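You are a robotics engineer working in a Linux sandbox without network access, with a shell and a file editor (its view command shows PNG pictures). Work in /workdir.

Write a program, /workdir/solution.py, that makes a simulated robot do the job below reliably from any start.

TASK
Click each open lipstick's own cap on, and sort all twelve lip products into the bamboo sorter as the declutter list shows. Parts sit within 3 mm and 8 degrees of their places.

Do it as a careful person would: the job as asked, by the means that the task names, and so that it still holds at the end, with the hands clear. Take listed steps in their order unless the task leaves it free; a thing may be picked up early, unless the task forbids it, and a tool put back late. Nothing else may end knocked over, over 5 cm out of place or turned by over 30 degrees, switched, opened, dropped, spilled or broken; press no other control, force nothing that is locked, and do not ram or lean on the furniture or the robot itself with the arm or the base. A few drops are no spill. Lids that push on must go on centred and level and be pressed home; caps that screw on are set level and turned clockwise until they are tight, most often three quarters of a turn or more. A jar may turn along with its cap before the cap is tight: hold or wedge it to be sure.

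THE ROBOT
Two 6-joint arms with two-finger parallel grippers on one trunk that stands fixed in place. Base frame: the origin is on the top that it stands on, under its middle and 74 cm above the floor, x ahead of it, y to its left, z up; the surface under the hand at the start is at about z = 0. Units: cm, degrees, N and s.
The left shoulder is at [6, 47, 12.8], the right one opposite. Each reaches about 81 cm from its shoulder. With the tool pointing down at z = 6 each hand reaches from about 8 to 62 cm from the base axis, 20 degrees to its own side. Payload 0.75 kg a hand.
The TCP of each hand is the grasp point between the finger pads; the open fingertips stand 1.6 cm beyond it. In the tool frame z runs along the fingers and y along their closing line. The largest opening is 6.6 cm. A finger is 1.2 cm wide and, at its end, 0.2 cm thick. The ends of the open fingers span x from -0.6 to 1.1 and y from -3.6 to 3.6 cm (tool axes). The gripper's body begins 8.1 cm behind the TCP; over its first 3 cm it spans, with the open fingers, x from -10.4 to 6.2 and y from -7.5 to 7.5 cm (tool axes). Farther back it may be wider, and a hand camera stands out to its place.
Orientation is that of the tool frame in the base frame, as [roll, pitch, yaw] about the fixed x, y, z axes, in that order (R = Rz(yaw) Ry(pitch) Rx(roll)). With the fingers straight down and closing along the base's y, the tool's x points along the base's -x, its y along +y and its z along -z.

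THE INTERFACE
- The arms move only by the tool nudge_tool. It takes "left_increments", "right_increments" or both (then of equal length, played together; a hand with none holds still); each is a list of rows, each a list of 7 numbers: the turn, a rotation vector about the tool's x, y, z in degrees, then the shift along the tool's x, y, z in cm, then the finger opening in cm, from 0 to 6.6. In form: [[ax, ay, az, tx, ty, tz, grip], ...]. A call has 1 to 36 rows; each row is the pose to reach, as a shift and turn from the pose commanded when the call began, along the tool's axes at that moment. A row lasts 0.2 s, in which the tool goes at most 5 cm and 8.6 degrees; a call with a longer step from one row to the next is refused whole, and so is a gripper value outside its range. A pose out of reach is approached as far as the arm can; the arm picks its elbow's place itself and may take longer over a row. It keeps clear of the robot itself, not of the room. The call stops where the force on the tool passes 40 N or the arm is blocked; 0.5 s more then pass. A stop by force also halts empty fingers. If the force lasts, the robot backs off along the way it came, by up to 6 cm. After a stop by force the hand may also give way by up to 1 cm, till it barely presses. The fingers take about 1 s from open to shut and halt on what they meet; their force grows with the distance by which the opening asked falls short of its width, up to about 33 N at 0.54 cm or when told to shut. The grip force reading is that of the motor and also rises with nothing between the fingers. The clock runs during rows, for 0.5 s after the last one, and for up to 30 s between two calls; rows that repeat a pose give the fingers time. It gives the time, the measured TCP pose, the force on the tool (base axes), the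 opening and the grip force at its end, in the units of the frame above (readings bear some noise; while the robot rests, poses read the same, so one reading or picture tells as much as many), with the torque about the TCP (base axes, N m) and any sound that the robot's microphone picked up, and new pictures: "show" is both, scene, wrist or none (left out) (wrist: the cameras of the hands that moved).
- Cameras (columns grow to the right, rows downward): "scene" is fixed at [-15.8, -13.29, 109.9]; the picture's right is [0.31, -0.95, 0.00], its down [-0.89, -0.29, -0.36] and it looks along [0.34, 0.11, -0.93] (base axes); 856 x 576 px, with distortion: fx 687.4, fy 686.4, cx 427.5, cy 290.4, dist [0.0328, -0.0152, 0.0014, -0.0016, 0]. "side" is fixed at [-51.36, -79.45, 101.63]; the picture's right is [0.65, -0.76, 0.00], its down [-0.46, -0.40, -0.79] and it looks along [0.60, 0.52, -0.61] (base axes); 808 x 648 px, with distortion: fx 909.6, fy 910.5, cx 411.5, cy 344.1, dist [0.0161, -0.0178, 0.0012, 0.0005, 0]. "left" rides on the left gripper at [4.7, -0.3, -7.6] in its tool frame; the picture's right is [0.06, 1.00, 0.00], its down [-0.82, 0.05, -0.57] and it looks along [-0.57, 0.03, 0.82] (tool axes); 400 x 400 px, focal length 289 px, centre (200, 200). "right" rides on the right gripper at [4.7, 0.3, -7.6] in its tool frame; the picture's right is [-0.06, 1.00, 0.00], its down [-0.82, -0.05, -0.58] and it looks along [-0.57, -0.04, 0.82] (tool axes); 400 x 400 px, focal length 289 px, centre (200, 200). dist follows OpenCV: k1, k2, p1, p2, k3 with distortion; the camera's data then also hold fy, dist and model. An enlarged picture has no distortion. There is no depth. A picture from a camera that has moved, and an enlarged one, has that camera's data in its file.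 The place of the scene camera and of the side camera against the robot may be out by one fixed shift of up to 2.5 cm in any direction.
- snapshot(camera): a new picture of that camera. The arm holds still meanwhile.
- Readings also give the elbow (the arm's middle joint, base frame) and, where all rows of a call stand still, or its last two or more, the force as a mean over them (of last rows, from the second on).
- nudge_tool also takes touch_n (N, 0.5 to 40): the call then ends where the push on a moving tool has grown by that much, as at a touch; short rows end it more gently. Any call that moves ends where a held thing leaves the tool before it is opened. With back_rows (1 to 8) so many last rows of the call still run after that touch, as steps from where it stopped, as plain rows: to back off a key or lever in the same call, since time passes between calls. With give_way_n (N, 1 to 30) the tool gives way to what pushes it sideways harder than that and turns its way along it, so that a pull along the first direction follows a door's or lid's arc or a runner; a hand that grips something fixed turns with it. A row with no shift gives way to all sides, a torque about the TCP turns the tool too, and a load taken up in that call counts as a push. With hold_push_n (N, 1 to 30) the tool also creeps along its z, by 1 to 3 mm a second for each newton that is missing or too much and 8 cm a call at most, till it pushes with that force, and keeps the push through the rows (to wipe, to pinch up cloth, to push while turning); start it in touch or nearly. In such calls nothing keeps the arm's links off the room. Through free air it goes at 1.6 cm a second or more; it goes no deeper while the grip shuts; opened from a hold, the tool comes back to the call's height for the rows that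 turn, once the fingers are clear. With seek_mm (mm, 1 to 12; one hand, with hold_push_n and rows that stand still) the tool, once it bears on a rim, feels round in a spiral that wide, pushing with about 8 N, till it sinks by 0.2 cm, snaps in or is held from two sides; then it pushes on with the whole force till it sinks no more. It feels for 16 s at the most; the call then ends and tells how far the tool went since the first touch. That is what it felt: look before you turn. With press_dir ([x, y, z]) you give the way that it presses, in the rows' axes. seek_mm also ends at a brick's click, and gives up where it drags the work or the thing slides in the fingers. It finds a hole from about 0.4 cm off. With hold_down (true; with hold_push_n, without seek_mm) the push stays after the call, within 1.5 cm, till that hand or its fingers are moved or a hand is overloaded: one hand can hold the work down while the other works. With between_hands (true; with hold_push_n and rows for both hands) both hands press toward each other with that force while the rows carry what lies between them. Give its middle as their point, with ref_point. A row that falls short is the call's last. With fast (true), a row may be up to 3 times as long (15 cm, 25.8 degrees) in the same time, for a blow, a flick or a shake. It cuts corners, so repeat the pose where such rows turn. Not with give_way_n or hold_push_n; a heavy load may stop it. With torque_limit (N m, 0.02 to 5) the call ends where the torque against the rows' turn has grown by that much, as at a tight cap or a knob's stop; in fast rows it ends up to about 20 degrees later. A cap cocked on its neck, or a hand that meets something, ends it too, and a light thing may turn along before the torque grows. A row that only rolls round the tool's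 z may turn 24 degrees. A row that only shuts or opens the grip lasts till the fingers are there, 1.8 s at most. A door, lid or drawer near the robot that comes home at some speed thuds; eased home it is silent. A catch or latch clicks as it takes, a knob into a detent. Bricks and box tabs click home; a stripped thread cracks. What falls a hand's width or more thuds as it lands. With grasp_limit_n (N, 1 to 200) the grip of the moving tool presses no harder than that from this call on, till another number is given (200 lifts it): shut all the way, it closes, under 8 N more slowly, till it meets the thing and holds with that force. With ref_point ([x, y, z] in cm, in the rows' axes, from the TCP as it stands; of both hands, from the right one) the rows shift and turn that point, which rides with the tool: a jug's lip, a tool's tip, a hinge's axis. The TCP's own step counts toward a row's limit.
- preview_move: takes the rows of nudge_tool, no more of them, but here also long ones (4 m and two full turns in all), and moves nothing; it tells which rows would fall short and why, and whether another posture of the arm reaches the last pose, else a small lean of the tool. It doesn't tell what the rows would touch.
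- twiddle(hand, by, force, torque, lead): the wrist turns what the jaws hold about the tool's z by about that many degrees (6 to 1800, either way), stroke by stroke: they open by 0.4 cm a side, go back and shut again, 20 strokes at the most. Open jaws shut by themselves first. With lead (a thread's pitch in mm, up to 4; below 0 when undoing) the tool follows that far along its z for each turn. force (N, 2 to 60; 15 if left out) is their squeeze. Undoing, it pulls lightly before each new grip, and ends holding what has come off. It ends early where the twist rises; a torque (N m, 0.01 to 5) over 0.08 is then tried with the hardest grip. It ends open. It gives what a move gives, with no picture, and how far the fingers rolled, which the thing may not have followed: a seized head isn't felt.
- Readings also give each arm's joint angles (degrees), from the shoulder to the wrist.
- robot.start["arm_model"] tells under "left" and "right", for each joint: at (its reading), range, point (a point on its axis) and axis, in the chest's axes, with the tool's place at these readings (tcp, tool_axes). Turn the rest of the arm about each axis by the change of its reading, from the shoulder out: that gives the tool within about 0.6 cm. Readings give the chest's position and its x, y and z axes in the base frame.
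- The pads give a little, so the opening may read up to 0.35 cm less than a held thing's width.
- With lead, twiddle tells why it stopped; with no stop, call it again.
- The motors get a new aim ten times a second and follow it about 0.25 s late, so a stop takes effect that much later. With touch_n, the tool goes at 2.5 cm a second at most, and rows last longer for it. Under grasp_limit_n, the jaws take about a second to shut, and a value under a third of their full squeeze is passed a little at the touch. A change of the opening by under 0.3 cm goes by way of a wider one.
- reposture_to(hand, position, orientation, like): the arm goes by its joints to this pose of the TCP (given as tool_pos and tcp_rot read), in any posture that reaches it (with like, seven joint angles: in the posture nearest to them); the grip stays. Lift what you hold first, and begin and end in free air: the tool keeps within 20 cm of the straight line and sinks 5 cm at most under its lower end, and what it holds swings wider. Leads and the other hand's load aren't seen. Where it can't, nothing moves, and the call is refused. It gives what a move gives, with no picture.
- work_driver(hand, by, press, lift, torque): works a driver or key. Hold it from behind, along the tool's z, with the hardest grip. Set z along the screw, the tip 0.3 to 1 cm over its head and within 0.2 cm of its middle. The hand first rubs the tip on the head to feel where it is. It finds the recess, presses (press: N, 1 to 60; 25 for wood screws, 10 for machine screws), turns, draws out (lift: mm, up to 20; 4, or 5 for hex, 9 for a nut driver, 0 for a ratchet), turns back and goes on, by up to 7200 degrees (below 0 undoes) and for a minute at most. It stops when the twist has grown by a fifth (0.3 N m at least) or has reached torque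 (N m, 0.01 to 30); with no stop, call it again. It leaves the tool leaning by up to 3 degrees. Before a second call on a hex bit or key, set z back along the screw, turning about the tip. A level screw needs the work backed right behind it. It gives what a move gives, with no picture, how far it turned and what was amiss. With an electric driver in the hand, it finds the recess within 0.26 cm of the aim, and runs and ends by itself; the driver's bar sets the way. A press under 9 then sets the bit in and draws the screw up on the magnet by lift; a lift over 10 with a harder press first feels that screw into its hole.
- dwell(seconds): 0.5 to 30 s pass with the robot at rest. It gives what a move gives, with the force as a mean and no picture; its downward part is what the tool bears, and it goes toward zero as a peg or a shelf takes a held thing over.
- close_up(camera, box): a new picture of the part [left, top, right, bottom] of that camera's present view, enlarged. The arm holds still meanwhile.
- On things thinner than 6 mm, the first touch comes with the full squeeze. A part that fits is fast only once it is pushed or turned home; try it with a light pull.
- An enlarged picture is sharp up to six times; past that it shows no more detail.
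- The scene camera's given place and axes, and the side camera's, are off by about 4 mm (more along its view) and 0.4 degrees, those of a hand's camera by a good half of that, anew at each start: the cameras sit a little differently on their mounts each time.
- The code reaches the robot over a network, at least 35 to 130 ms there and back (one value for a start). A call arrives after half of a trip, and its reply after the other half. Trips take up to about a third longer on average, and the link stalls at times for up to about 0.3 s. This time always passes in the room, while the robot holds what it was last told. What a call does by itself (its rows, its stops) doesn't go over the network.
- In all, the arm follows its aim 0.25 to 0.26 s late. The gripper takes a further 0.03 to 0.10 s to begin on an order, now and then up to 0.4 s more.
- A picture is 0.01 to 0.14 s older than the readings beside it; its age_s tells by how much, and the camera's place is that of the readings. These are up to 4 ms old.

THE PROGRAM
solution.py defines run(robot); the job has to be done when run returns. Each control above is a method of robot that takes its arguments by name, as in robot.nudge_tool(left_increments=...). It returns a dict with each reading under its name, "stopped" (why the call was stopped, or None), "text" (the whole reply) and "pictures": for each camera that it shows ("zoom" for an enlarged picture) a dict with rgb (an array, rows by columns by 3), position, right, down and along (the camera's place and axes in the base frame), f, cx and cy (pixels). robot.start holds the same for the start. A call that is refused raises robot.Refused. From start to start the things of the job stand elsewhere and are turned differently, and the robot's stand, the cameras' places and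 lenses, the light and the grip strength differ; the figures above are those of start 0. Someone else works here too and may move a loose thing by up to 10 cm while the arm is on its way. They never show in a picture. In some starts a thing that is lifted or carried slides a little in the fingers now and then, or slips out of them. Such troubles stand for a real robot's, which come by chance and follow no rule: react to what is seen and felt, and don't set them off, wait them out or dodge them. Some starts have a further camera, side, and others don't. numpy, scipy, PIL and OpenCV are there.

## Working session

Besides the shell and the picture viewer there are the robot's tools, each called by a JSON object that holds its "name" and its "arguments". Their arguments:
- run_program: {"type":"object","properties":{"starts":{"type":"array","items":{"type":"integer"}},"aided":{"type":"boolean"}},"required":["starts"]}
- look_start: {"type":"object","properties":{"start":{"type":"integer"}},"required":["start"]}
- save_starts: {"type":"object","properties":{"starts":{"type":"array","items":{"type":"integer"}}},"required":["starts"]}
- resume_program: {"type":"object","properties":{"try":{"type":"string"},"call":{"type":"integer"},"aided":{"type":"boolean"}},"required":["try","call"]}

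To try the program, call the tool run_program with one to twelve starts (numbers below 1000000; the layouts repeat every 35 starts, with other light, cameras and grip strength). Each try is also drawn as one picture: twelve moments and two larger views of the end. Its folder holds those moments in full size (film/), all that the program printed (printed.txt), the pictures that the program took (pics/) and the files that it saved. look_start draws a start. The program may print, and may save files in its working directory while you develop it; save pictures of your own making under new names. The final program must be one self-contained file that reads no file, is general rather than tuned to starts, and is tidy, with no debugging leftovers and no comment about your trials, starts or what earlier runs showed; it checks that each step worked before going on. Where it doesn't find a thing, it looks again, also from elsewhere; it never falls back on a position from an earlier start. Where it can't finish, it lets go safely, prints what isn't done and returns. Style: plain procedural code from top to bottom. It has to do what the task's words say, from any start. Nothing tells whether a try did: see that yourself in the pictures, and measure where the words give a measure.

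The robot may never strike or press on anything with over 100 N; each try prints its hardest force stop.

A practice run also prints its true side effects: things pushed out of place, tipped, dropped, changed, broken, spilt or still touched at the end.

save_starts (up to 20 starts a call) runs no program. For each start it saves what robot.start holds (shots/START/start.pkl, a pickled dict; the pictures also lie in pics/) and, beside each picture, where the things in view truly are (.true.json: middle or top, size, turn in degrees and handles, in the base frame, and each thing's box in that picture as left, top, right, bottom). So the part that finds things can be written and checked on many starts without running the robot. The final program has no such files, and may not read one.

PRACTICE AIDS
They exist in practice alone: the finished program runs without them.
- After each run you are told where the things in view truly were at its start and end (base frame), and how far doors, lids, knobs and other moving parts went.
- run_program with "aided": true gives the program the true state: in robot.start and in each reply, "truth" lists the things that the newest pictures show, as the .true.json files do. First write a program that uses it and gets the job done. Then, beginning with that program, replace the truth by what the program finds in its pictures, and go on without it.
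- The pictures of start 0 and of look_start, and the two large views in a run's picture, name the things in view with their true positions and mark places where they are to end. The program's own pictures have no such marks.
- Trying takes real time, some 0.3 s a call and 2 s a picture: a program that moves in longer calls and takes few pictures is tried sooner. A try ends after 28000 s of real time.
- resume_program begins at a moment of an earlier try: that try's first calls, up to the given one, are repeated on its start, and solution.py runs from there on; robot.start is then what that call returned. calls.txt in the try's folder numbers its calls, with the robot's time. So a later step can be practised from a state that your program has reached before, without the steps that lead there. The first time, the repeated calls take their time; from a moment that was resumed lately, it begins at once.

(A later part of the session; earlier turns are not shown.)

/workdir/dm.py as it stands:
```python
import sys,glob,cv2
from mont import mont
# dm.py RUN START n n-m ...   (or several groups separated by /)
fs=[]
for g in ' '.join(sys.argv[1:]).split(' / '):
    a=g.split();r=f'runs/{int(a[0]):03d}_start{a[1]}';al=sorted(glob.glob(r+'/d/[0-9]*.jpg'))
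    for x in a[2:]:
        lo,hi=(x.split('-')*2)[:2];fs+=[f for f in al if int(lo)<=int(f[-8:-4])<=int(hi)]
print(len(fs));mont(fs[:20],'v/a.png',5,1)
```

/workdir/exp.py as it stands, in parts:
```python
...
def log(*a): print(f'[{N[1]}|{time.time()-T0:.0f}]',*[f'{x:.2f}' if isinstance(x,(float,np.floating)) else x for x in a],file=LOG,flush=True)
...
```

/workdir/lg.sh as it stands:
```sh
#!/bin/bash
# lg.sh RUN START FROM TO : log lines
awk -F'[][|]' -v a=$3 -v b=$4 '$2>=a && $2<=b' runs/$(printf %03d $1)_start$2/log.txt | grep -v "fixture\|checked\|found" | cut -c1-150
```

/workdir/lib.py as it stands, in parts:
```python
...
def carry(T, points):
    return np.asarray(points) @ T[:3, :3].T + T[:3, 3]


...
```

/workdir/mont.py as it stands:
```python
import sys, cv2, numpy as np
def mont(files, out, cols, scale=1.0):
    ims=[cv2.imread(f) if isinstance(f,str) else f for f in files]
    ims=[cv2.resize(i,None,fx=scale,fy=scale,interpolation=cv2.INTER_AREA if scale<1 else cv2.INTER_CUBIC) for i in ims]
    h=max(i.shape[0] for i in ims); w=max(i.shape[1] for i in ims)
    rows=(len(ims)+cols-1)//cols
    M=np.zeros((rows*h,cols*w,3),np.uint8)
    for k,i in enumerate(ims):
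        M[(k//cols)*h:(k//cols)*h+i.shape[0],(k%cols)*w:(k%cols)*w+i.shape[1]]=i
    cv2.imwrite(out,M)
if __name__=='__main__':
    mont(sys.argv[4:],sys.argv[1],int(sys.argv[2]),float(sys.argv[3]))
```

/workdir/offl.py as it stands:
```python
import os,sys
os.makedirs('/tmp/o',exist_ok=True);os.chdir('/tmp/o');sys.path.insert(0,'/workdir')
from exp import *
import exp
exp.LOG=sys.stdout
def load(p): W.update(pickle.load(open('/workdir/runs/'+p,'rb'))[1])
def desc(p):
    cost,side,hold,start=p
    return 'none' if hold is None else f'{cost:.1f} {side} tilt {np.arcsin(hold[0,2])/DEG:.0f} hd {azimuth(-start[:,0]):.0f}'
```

```bash
cd /workdir; grep -n "== plan\|setback" runs/043_start149/log.txt | cut -c1-140; ./lg.sh 43 149 330 400 | head -70
```

```text
21:[69|411] == plan wineC 0.17 left tilt 0.00 heading -48.00 [34.34 52.13  4.3 ] -> [40.61 33.42  5.28]
45:[99|475] == plan toffeeC 0.35 left tilt 12.00 heading -12.00 [46.33 27.65  4.06] -> [55.66 39.81  3.6 ]
48:[103|482] setback the KEEP wide lipstick's cap is not where it was
56:[118|531] == plan toffeeC 2.01 left tilt 22.00 heading -108.00 [55.09 24.84  4.14] -> [55.66 39.81  3.6 ]
82:[156|617] == plan sandC 0.03 left tilt 0.00 heading -24.00 [23.52 40.41  4.3 ] -> [40.66 42.7   5.28]
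107:[185|677] == plan magentaC 0.01 left tilt 0.00 heading -12.00 [49.26 41.92  3.9 ] -> [19.63 27.63  3.6 ]
130:[214|740] == plan tangerineC 0.01 left tilt 0.00 heading -24.00 [49.73 31.04  4.3 ] -> [35.41 38.02  5.28]
155:[245|806] == plan grapeC 0.04 left tilt 0.00 heading 0.00 [26.05 36.67  3.9 ] -> [22.3   7.86  3.6 ]
180:[279|873] == plan aqua -0.01 right tilt 0.00 heading 52.10 [ 16.11 -28.63   2.1 ] -> [15.5  1.   0. ]
193:[301|928] == plan aqua 0.08 left tilt 0.00 heading -89.35 [15.57  1.45  2.8 ] -> [30.57 15.97  2.35]
213:[327|992] == plan ruby 1.05 right tilt 0.00 heading 11.76 [ 37.61 -32.23   2.9 ] -> [30.56  3.17  2.35]
291:[430|1278] setback the MAYBE gloss does not go into its place
298:[445|1339] == plan ruby 0.18 right -> [15.5  1.   0. ]
306:[456|1382] == plan ruby 0.17 left tilt 0.00 heading -89.48 [15.58  1.42  2.8 ] -> [30.56  3.17  2.35]
324:[484|1476] == plan amber 0.08 right tilt 0.00 heading 89.85 [21.86 -9.73  2.5 ] -> [30.56 -9.63  2.35]
400:[580|1704] setback the GIVE AWAY gloss does not go into its place
407:[595|1759] == plan amber 0.29 right -> [30.56 -9.62  2.35]
473:[671|2034] setback the GIVE AWAY gloss does not go into its place
480:[686|2094] == plan amber 0.04 right -> [18.5 -2.   0. ]
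488:[697|2124] == plan amber 0.95 right tilt 12.00 heading 89.77 [18.59 -2.71  2.96] -> [30.57 -9.62  2.35]
563:[787|2322] setback the GIVE AWAY gloss does not go into its place
570:[802|2372] == plan amber 0.14 right -> [30.57 -9.62  2.35]
624:[874|2548] == plan lemon 1.13 right tilt 0.00 heading 24.00 [ 18.78 -40.93   2.95] -> [20.  -0.5  0. ]
640:[897|2614] == plan lemon 0.06 left tilt 0.00 heading -72.00 [20.37 -0.71  2.95] -> [35.08 15.98  2.1 ]
660:[925|2692] == plan blueberry 1.30 right tilt 12.00 heading -0.00 [ 36.64 -48.75   3.11] -> [35.08  3.18  2.1 ]
678:[952|2771] == plan lime 0.04 right tilt 0.00 heading 12.00 [ 48.62 -32.44   2.95] -> [35.07 -9.62  2.1 ]
700:[979|2846] == plan toffee 0.31 left tilt 12.00 heading -12.00 [56.26 39.47  7.06] -> [39.98 12.98  0.8 ]
722:[1009|2942] == plan magenta 1.24 left tilt 12.00 heading -84.00 [19.6  27.57  7.06] -> [39.98  0.18  0.8 ]
743:[1036|3031] == plan grape 0.81 right tilt 12.00 heading 72.00 [22.41  7.85  7.06] -> [ 39.97 -12.62   0.8 ]
764:[1065|3115] == plan wine 0.00 left tilt 0.00 heading -24.01 [41.   33.11  8.7 ] -> [39.98 18.98  0.8 ]
785:[1093|3189] == plan sand 0.48 left tilt 12.00 heading -0.01 [40.81 42.5   8.86] -> [39.98  6.18  0.8 ]
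806:[1120|3253] == plan tangerine 2.67 left tilt 30.00 heading -12.00 [35.32 37.94  8.96] -> [39.97 -6.62  0.8 ]
[330|1007] locate ruby 0.77 0.68 [ 38.13 -32.43   0.4 ] moved [ 0.08 -0.29  0.  ]
[332|1011] locate ruby 0.74 0.62 [ 38.18 -32.42   0.4 ] moved [ 0.05  0.01 -0.  ]
[335|1018] grip [ 0.09 -0.05  0.02] [ 0.07  0.48 -0.45]
[336|1020] width 1.64
[338|1025] held ruby 0.72 0.76 change [ 0.13 -0.55 -0.87 -0.02 -0.1   0.25]
[340|1040] held ruby 0.71 0.77 change [ 0.36  1.7  -0.27 -0.13  0.   -0.07]
[340|1040] askew [ 2.22 -0.26 -0.83]
[342|1045] held ruby 0.70 0.79 change [-0.59 -0.02  0.35 -0.    0.02 -0.  ]
[342|1045] askew [ 0.71 -1.2   0.78]
[344|1049] held ruby 0.69 0.77 change [-0.4  -0.75 -0.01  0.01  0.   -0.05]
[344|1049] askew [-0.06 -0.57 -0.34]
[345|1051] hollow [ 0.08  0.06 -0.11 -0.02  0.09  0.08] 0.92 236
[351|1068] held ruby 0.68 0.76 change [ 0.03  0.71 -0.17 -0.01  0.    0.04]
[351|1068] lined up [-0.19  0.02  0.22] 1.24
[352|1069] hollow [ 0.12  0.02 -0.11 -0.05  0.12  0.07] 0.87 262
[355|1077] held ruby 0.68 0.74 change [-0.09  0.    0.02 -0.   -0.    0.01]
[355|1077] lined up [-0.1  -0.05  0.11] 1.22
[356|1078] push [ 0.05 -0.07 -0.74] 0.03
[357|1080] push [ 0.07 -0.05 -0.5 ] 0.21
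[358|1081] push [ 0.05 -0.09 -0.49] 0.63
[359|1082] held ruby 0.68 0.77 change [-0.07 -0.05  0.06 -0.   -0.    0.01]
[359|1082] down [-0.06 -0.18 -0.45] 0.87
[361|1086] held ruby 0.71 0.76 change [-0.63 -0.11 -0.24  0.   -0.01  0.01]
[363|1093] held ruby 0.72 0.79 change [ 0.55  0.31 -0.28  0.   -0.02 -0.03]
[363|1093] askew [ 0.98  0.3  -0.15]
[364|1094] hollow [ 0.07  0.1   0.01 -0.02  0.08  0.07] 0.99 222
[368|1103] held ruby 0.71 0.79 change [ 0.39 -0.14  0.29 -0.    0.03  0.01]
[368|1103] lined up [-0.17 -0.09 -0.18] 1.21
[369|1104] hollow [ 0.09  0.02  0.02 -0.04  0.09  0.08] 0.87 275
[372|1110] held ruby 0.70 0.78 change [-0.3   0.02 -0.01 -0.   -0.    0.  ]
[372|1110] lined up [-0.11 -0.02  0.17] 1.27
[373|1112] push [ 0.04 -0.02 -0.68] 0.02
[374|1114] push [ 0.02 -0.1  -0.47] 0.24
[375|1115] push [ 0.01 -0.12 -0.46] 0.66
[376|1116] held ruby 0.71 0.78 change [ 0.27 -0.02 -0.06 -0.    0.01 -0.01]
[376|1116] down [-0.13 -0.18 -0.45] 1.09
[378|1120] held ruby 0.71 0.74 change [-0.1   0.08 -0.37  0.   -0.03  0.  ]
[380|1129] held ruby 0.69 0.77 change [ 0.55  0.02  0.    0.    0.   -0.  ]
[380|1129] askew [ 0.69 -0.01 -0.13]
[381|1130] hollow [ 0.07  0.09  0.02 -0.03  0.09  0.08] 0.94 218
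[384|1138] held ruby 0.68 0.82 change [-0.49 -0.08  0.39 -0.    0.02  0.01]
[384|1138] lined up [-0.12 -0.11 -0.03] 1.02
[385|1139] hollow [ 0.11  0.02  0.08 -0.05  0.1   0.06] 0.92 277
[388|1147] held ruby 0.68 0.69 change [-0.31 -0.08 -0.17  0.   -0.01  0.01]
[388|1147] lined up [-0.08 -0.09  0.03] 1.11
[389|1149] push [ 0.07 -0.08 -0.76] 0.00
[390|1151] push [ 0.03 -0.13 -0.5 ] 0.17
[391|1154] push [ 0.01 -0.17 -0.49] 0.58
[392|1155] held ruby 0.72 0.73 change [ 0.6  -0.18  0.12  0.    0.01 -0.02]
[392|1155] down [-0.12 -0.24 -0.52] 0.30
[394|1161] held ruby 0.68 0.80 change [ 0.15  0.44 -0.43  0.   -0.03 -0.  ]
[396|1171] held ruby 0.69 0.73 change [ 0.6  -0.29  0.03 -0.    0.    0.  ]
[396|1171] askew [0.43 0.12 0.02]
[397|1173] hollow [ 0.08  0.08  0.05 -0.04  0.08  0.15] 0.93 221
```

```bash
cd /workdir; grep " down " runs/043_start149/log.txt | cut -c1-80 | head -40; python3 dm.py 43 149 338 345-359 369-376 510-530
```

```text
[324|987] down [-0.14  0.05 -0.02] 0.47
[359|1082] down [-0.06 -0.18 -0.45] 0.87
[376|1116] down [-0.13 -0.18 -0.45] 1.09
[392|1155] down [-0.12 -0.24 -0.52] 0.30
[407|1199] down [-0.16 -0.13 -0.32] 1.17
[428|1270] down [ 0.1  -0.14 -0.55] 1.42
[481|1469] down [ 0.01 -0.13 -0.05] 1.02
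[512|1559] down [-0.09 -0.18 -0.45] 1.14
[532|1603] down [-0.22 -0.26 -0.56] 2.02
[550|1636] down [-0.07 -0.07 -0.49] 0.89
[562|1661] down [-0.2  -0.15 -0.74] 0.71
[578|1699] down [-0.07 -0.15 -0.67] 1.34
[613|1850] down [-0.12 -0.09 -0.55] 1.32
[626|1887] down [-0.05 -0.15 -0.59] 1.92
[639|1924] down [-0.23 -0.27 -0.76] 0.86
[656|1982] down [-0.03 -0.2  -0.5 ] 1.67
[669|2027] down [-0.06 -0.05 -0.58] 2.07
[718|2166] down [-0.16 -0.06 -0.32] 1.26
[734|2205] down [-0.17 -0.08 -0.47] 1.66
[751|2249] down [-0.16 -0.17 -0.57] 0.83
[767|2285] down [-0.18 -0.19 -0.52] 0.85
[785|2318] down [-0.01 -0.22 -0.48] 0.67
[814|2413] down [-0.14 -0.09 -0.53] 1.92
[830|2451] down [-0.01 -0.18 -0.45] 0.58
[848|2495] down [-0.17 -0.22 -0.58] 1.88
[863|2532] down [-0.13 -0.14 -0.41] 3.84
[894|2609] down [-0.24 -0.14  0.04] 1.00
[922|2685] down [-0.08  0.05 -0.07] 0.83
[949|2763] down [-0.04 -0.13 -0.09] 1.01
[976|2839] down [-0.08 -0.1  -0.16] 0.96
[1006|2935] down [ 0.13 -0.08 -0.14] 4.07
[1033|3024] down [ 0.09 -0.12 -0.08] 3.78
[1062|3108] down [ 0.01 -0.04  0.05] 1.07
[1090|3183] down [ 0.09 -0.1  -0.14] 0.73
[1117|3246] down [-0.06  0.03  0.13] 1.54
[1148|3330] down [ 0.2  -0.11 -0.09] 1.20
17
```

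View /workdir/v/a.png

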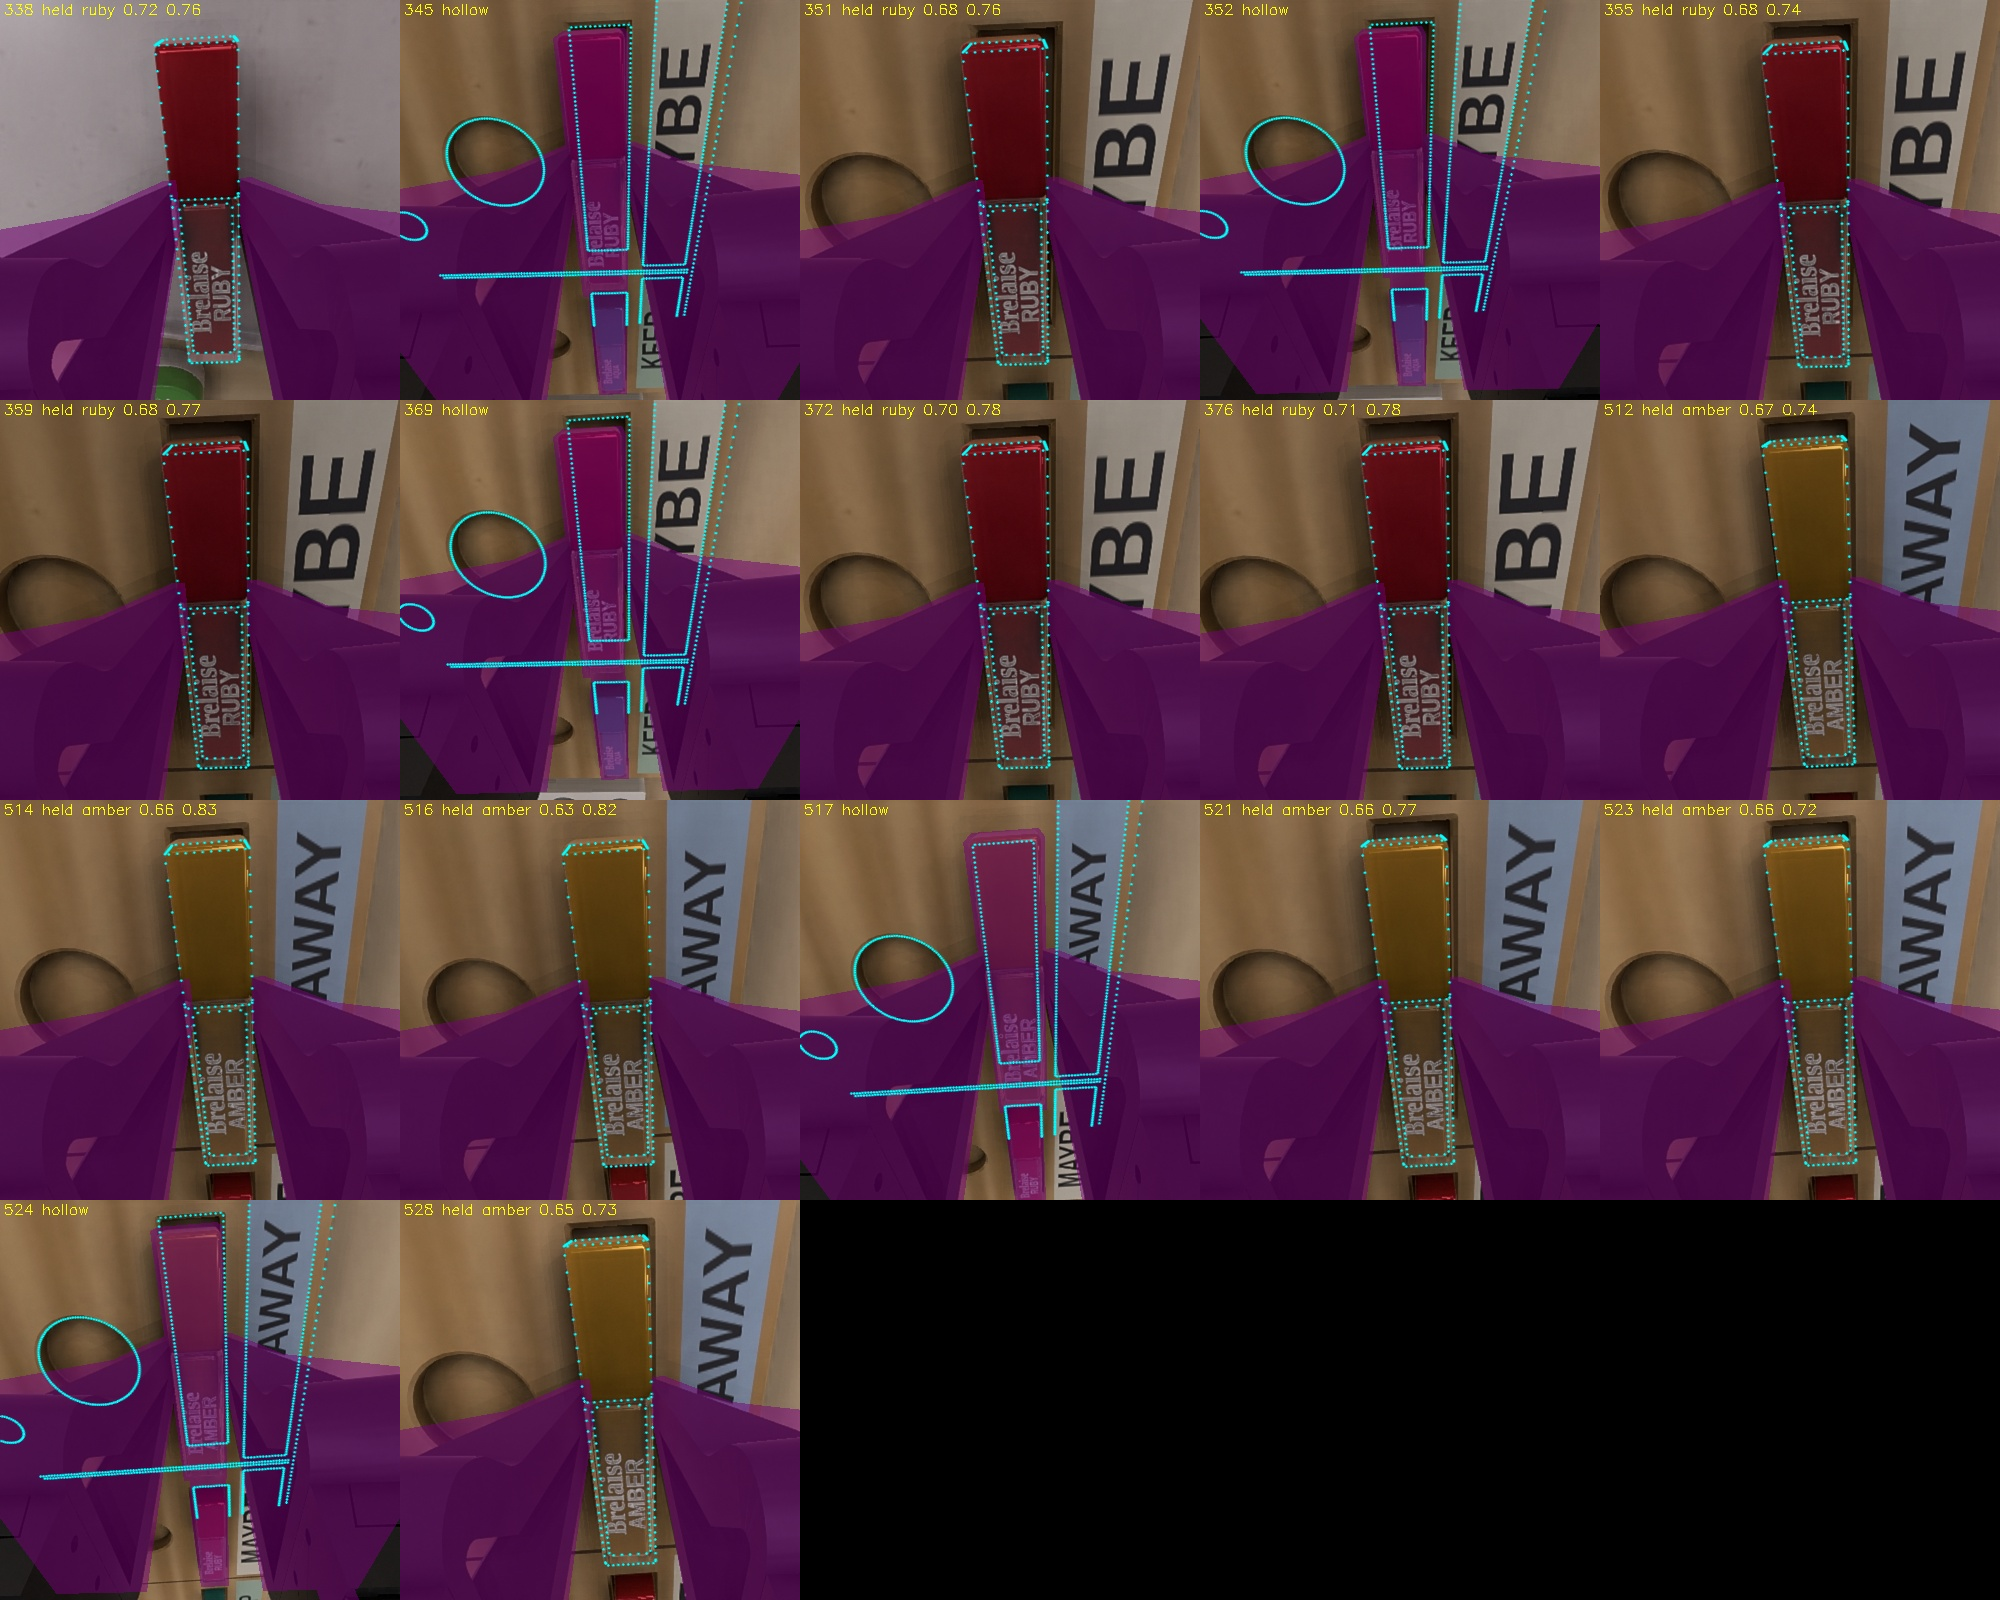

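```bash
cd /workdir; export OMP_NUM_THREADS=1 OPENBLAS_NUM_THREADS=1; grep calibration runs/043_start149/log.txt; ./lg.sh 43 149 279 327; ./lg.sh 43 149 445 456;  ./lg.sh 43 149 686 720; ./lg.sh 43 149 860 897; cat > t_h.py <<'E'
from offl import *
import glob,re
for run in sorted(glob.glob('/workdir/runs/0*_start*')):
    r=int(os.path.basename(run)[:3])
    if r<36 or not os.path.exists(run+'/log.txt'): continue
    last=None;o=[]
    for l in open(run+'/log.txt'):
        w=l.split()
        if len(w)>2 and w[1]=='held': last=l
        if len(w)>2 and w[1]=='down' and last.split()[2] in('aqua','ruby','amber'):
            n=int(last[1:].split('|')[0]);v=pickle.load(open(f'{run}/d/{n:04d}.pkl','rb'));T=v['T']
            if T[2,3]<1.5: continue
            tips=carry(inv(T)@v['tool'],[[-.14,0,1.6],[.83,0,1.6]])[:,2].min();h=-float(l.split('[')[2].split(']')[0].split()[2])
            o.append(f"{v['camera'][0]}:tip{tips:.2f},h{h:.2f}")
    if o: print(os.path.basename(run),*o[:14])
E
python3 t_h.py
```

```text
[32|174] calibration left 9 [-1.24  0.33  0.17  2.88 -2.32  0.46 -0.   -0.15  0.25  0.01 -0.45 -0.    0.15 -0.16 -0.02  0.03 -0.1  -0.13 -0.37 -0.21 -0.   -0.24 -0.42]
[47|251] calibration right 7 [ 0.19  1.22 -0.88 -1.11  1.89 -0.36  0.   -0.3  -0.12  0.05  1.51 -0.    0.29  0.23 -0.7  -0.14 -0.03 -0.11  0.06 -0.26  0.02  0.6  -0.88]
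[279|872] locate grape 0.75 0.71 [22.37  7.72  0.  ] moved [-0.01 -0.04 -0.  ]
[279|873] == plan aqua -0.01 right tilt 0.00 heading 52.10 [ 16.11 -28.63   2.1 ] -> [15.5  1.   0. ]
[282|887] locate aqua 0.83 0.81 [ 16.35 -28.33  -0.  ] moved [-0.04 -0.05 -0.  ]
[284|890] locate aqua 0.79 0.57 [ 16.35 -28.28  -0.  ] moved [ 0.    0.05 -0.  ]
[288|896] grip [-0.04 -0.11 -0.  ] [ 0.21  0.36 -0.18]
[289|898] width 1.61
[291|902] held aqua 0.82 0.76 change [ 0.54  1.01 -0.65 -0.1  -0.09  0.24]
[293|916] push [ 0.1   0.1  -2.18] 0.13
[294|918] push [ 0.13  0.14 -1.58] 0.00
[295|919] push [ 0.12  0.09 -1.2 ] 0.05
[296|920] push [ 0.11  0.05 -0.64] 0.00
[297|922] push [ 0.1   0.06 -0.14] 0.00
[298|923] push [0.09 0.05 0.18] 0.00
[301|928] locate aqua 0.66 0.73 [15.58  1.    0.3 ] moved [ 0.08  0.   -0.  ]
[301|928] == plan aqua 0.08 left tilt 0.00 heading -89.35 [15.57  1.45  2.8 ] -> [30.57 15.97  2.35]
[305|947] locate aqua 0.83 0.88 [15.54  0.97  0.3 ] moved [-0.04 -0.04  0.  ]
[307|952] locate aqua 0.78 0.78 [15.54  0.88  0.3 ] moved [ 0.   -0.09  0.  ]
[309|955] grip [-0.13  0.02 -0.  ] [ 0.11  0.69 -0.4 ]
[310|957] width 1.62
[312|961] held aqua 0.74 0.78 change [-0.38  2.   -0.02 -0.13 -0.    0.05]
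[314|971] held aqua 0.78 0.81 change [-0.17  0.53 -0.08 -0.01  0.   -0.02]
[314|971] askew [-0.75 -0.09  0.19]
[315|972] hollow [ 0.02  0.1   0.09 -0.03 -0.04  0.02] 0.93 266
[317|976] held aqua 0.78 0.81 change [-0.1   0.31  0.02  0.    0.   -0.04]
[317|976] lined up [ 0.1  -0.02  0.08] 1.03
[318|978] hollow [ 0.04  0.09  0.1  -0.04 -0.05  0.03] 0.89 270
[319|979] push [-0.05 -0.03 -0.68] 0.00
[320|981] push [-0.06 -0.   -0.3 ] 0.05
[321|982] push [-0.12  0.07 -0.19] 0.22
[322|984] push [-0.14  0.1  -0.19] 0.43
[323|986] push [-0.16  0.13 -0.19] 0.64
[324|987] held aqua 0.79 0.76 change [ 0.1  -0.66 -0.14  0.07  0.01  0.19]
[324|987] down [-0.14  0.05 -0.02] 0.47
[327|992] locate aqua 0.83 0.72 [30.55 15.9   2.38] moved [ 0.02 -0.03  0.  ]
[327|992] == plan ruby 1.05 right tilt 0.00 heading 11.76 [ 37.61 -32.23   2.9 ] -> [30.56  3.17  2.35]
[445|1339] == plan ruby 0.18 right -> [15.5  1.   0. ]
[448|1369] push [ 0.24  0.17 -2.04] 0.00
[449|1370] push [ 0.05  0.15 -1.41] 0.00
[450|1372] push [ 0.04  0.02 -1.09] 0.10
[451|1374] push [ 0.01 -0.01 -0.64] 0.08
[452|1375] push [ 0.03  0.11 -0.02] 0.00
[453|1377] push [0.03 0.09 0.2 ] 0.00
[456|1382] locate ruby 0.64 0.74 [15.59  0.97  0.3 ] moved [ 0.09 -0.03  0.  ]
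[456|1382] == plan ruby 0.17 left tilt 0.00 heading -89.48 [15.58  1.42  2.8 ] -> [30.56  3.17  2.35]
[686|2094] == plan amber 0.04 right -> [18.5 -2.   0. ]
[689|2115] push [ 0.24  0.11 -2.07] 0.00
[690|2116] push [ 0.09  0.04 -1.63] 0.00
[691|2117] push [ 0.    0.1  -1.13] 0.00
[692|2118] push [-0.04  0.01 -0.6 ] 0.00
[693|2119] push [-0.05 -0.02 -0.12] 0.00
[694|2120] push [0.01 0.11 0.18] 0.00
[697|2124] locate amber 0.65 0.69 [18.6  -2.04  0.3 ] moved [ 0.1  -0.04 -0.  ]
[697|2124] == plan amber 0.95 right tilt 12.00 heading 89.77 [18.59 -2.71  2.96] -> [30.57 -9.62  2.35]
[699|2129] locate amber 0.78 0.68 [18.55 -2.25  0.3 ] moved [-0.04 -0.21 -0.  ]
[701|2133] locate amber 0.74 0.57 [18.57 -2.23  0.3 ] moved [ 0.01  0.02 -0.  ]
[704|2137] grip [ 0.05 -0.03  0.02] [-0.08  0.46 -0.09]
[705|2139] width 1.62
[707|2142] held amber 0.71 0.73 change [ 0.24 -1.37 -1.13 -0.16 -0.08  0.42]
[709|2150] held amber 0.65 0.84 change [-0.04  0.37 -0.04  0.01 -0.   -0.01]
[709|2150] askew [ 0.73 -0.72 -0.32]
[710|2151] hollow [ 0.03  0.08  0.78 -0.07  0.17 -0.05] 0.77 250
[712|2156] held amber 0.67 0.74 change [ 0.13 -0.09 -0.2   0.    0.01  0.01]
[712|2156] lined up [-0.12 -0.    0.06] 0.70
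[713|2158] hollow [ 0.08  0.09  0.87 -0.04  0.2  -0.03] 0.76 241
[714|2160] push [-0.03 -0.01 -0.73] 0.01
[715|2161] push [ 0.    0.08 -0.28] 0.00
[716|2163] push [-0.01  0.04 -0.28] 0.27
[717|2164] push [-0.02  0.02 -0.27] 0.52
[718|2166] held amber 0.63 0.77 change [ 0.86 -0.69  0.07  0.01  0.01 -0.05]
[718|2166] down [-0.16 -0.06 -0.32] 1.26
[720|2171] held amber 0.64 0.81 change [-0.51  0.38 -0.03 -0.   -0.01  0.04]
[860|2527] push [ 0.04  0.04 -0.74] 0.06
[861|2529] push [ 0.02  0.04 -0.46] 0.21
[862|2530] push [-0.01 -0.02 -0.45] 0.61
[863|2532] held amber 0.64 0.77 change [ 0.56 -1.76  0.51 -0.02  0.01  0.05]
[863|2532] down [-0.13 -0.14 -0.41] 3.84
[866|2538] locate amber 0.70 0.66 [30.66 -9.34  2.25] moved [0.11 0.03 0.  ]
[874|2548] == plan lemon 1.13 right tilt 0.00 heading 24.00 [ 18.78 -40.93   2.95] -> [20.  -0.5  0. ]
[876|2557] locate lemon 0.99 0.69 [ 18.35 -41.58  -0.  ] moved [-0.11 -0.51 -0.  ]
[879|2562] locate lemon 0.97 0.56 [ 18.41 -41.52  -0.  ] moved [ 0.06  0.05 -0.  ]
[882|2569] grip [ 0.05 -0.1   0.02] [-0.09  0.33 -0.09]
[883|2571] width 3.44
[885|2575] held lemon 0.97 0.89 change [ 0.46  1.19  0.21 -0.09 -0.08  0.38]
[888|2593] held lemon 0.95 0.87 change [-0.71  0.19  0.22  0.   -0.02 -0.01]
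[888|2593] askew [ 0.45 -1.14  0.  ]
[890|2599] held lemon 0.95 0.86 change [-0.22 -0.1   0.1   0.   -0.    0.  ]
[890|2599] lined up [-0.3   0.02  0.1 ] 1.42
[891|2602] push [-0.1  -0.03 -0.02] 0.00
[892|2605] push [-0.1  -0.04 -0.01] 0.20
[893|2607] push [-0.1  -0.11  0.04] 0.36
[894|2609] held lemon 0.97 0.83 change [ 1.01 -1.31 -0.3   0.05  0.02 -0.03]
[894|2609] down [-0.24 -0.14  0.04] 1.00
[897|2614] locate lemon 0.98 0.92 [20.26 -0.38 -0.  ] moved [ 0.02 -0.02 -0.  ]
[897|2614] == plan lemon 0.06 left tilt 0.00 heading -72.00 [20.37 -0.71  2.95] -> [35.08 15.98  2.1 ]
036_start46 l:tip0.49,h0.20 r:tip0.76,h0.08 r:tip0.40,h0.23
036_start59 r:tip0.32,h0.35 r:tip0.32,h0.49 l:tip0.77,h0.27 r:tip0.72,h0.11 r:tip0.99,h-0.02 l:tip0.92,h0.15
036_start69 r:tip0.84,h0.41 r:tip0.81,h0.76 l:tip0.56,h0.15 r:tip0.90,h0.06 r:tip0.67,h0.24
036_start80 r:tip1.02,h-0.02 r:tip0.49,h0.18 r:tip0.40,h0.55 r:tip0.40,h0.50 r:tip0.43,h0.47 l:tip0.54,h0.11
040_start148 r:tip0.63,h0.16 r:tip0.73,h0.17 l:tip0.78,h0.12
040_start151 l:tip0.49,h0.17 r:tip1.00,h-0.04 r:tip0.65,h0.38
040_start166 l:tip0.64,h0.21 r:tip0.62,h0.11 r:tip0.66,h0.38
040_start173 r:tip0.90,h0.56 r:tip0.83,h0.20 l:tip0.99,h0.04 r:tip0.55,h0.24 r:tip0.67,h0.21
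043_start147 r:tip0.89,h0.16 r:tip0.69,h0.20 r:tip0.67,h0.21
043_start149 l:tip0.97,h0.02 r:tip1.02,h0.45 r:tip1.00,h0.45 r:tip0.99,h0.52 r:tip1.20,h0.32 r:tip1.05,h0.55 l:tip1.01,h0.05 r:tip0.91,h0.45 r:tip0.90,h0.56 r:tip0.89,h0.49 r:tip0.81,h0.74 r:tip0.89,h0.67 r:tip0.88,h0.55 r:tip0.87,h0.59
043_start150 r:tip1.15,h0.06 r:tip0.38,h0.60 r:tip0.17,h0.78 r:tip0.07,h0.82 r:tip0.85,h0.18 r:tip1.25,h0.03
043_start152 l:tip0.51,h0.28 r:tip0.82,h0.15 r:tip0.16,h0.58 r:tip1.10,h0.27
```

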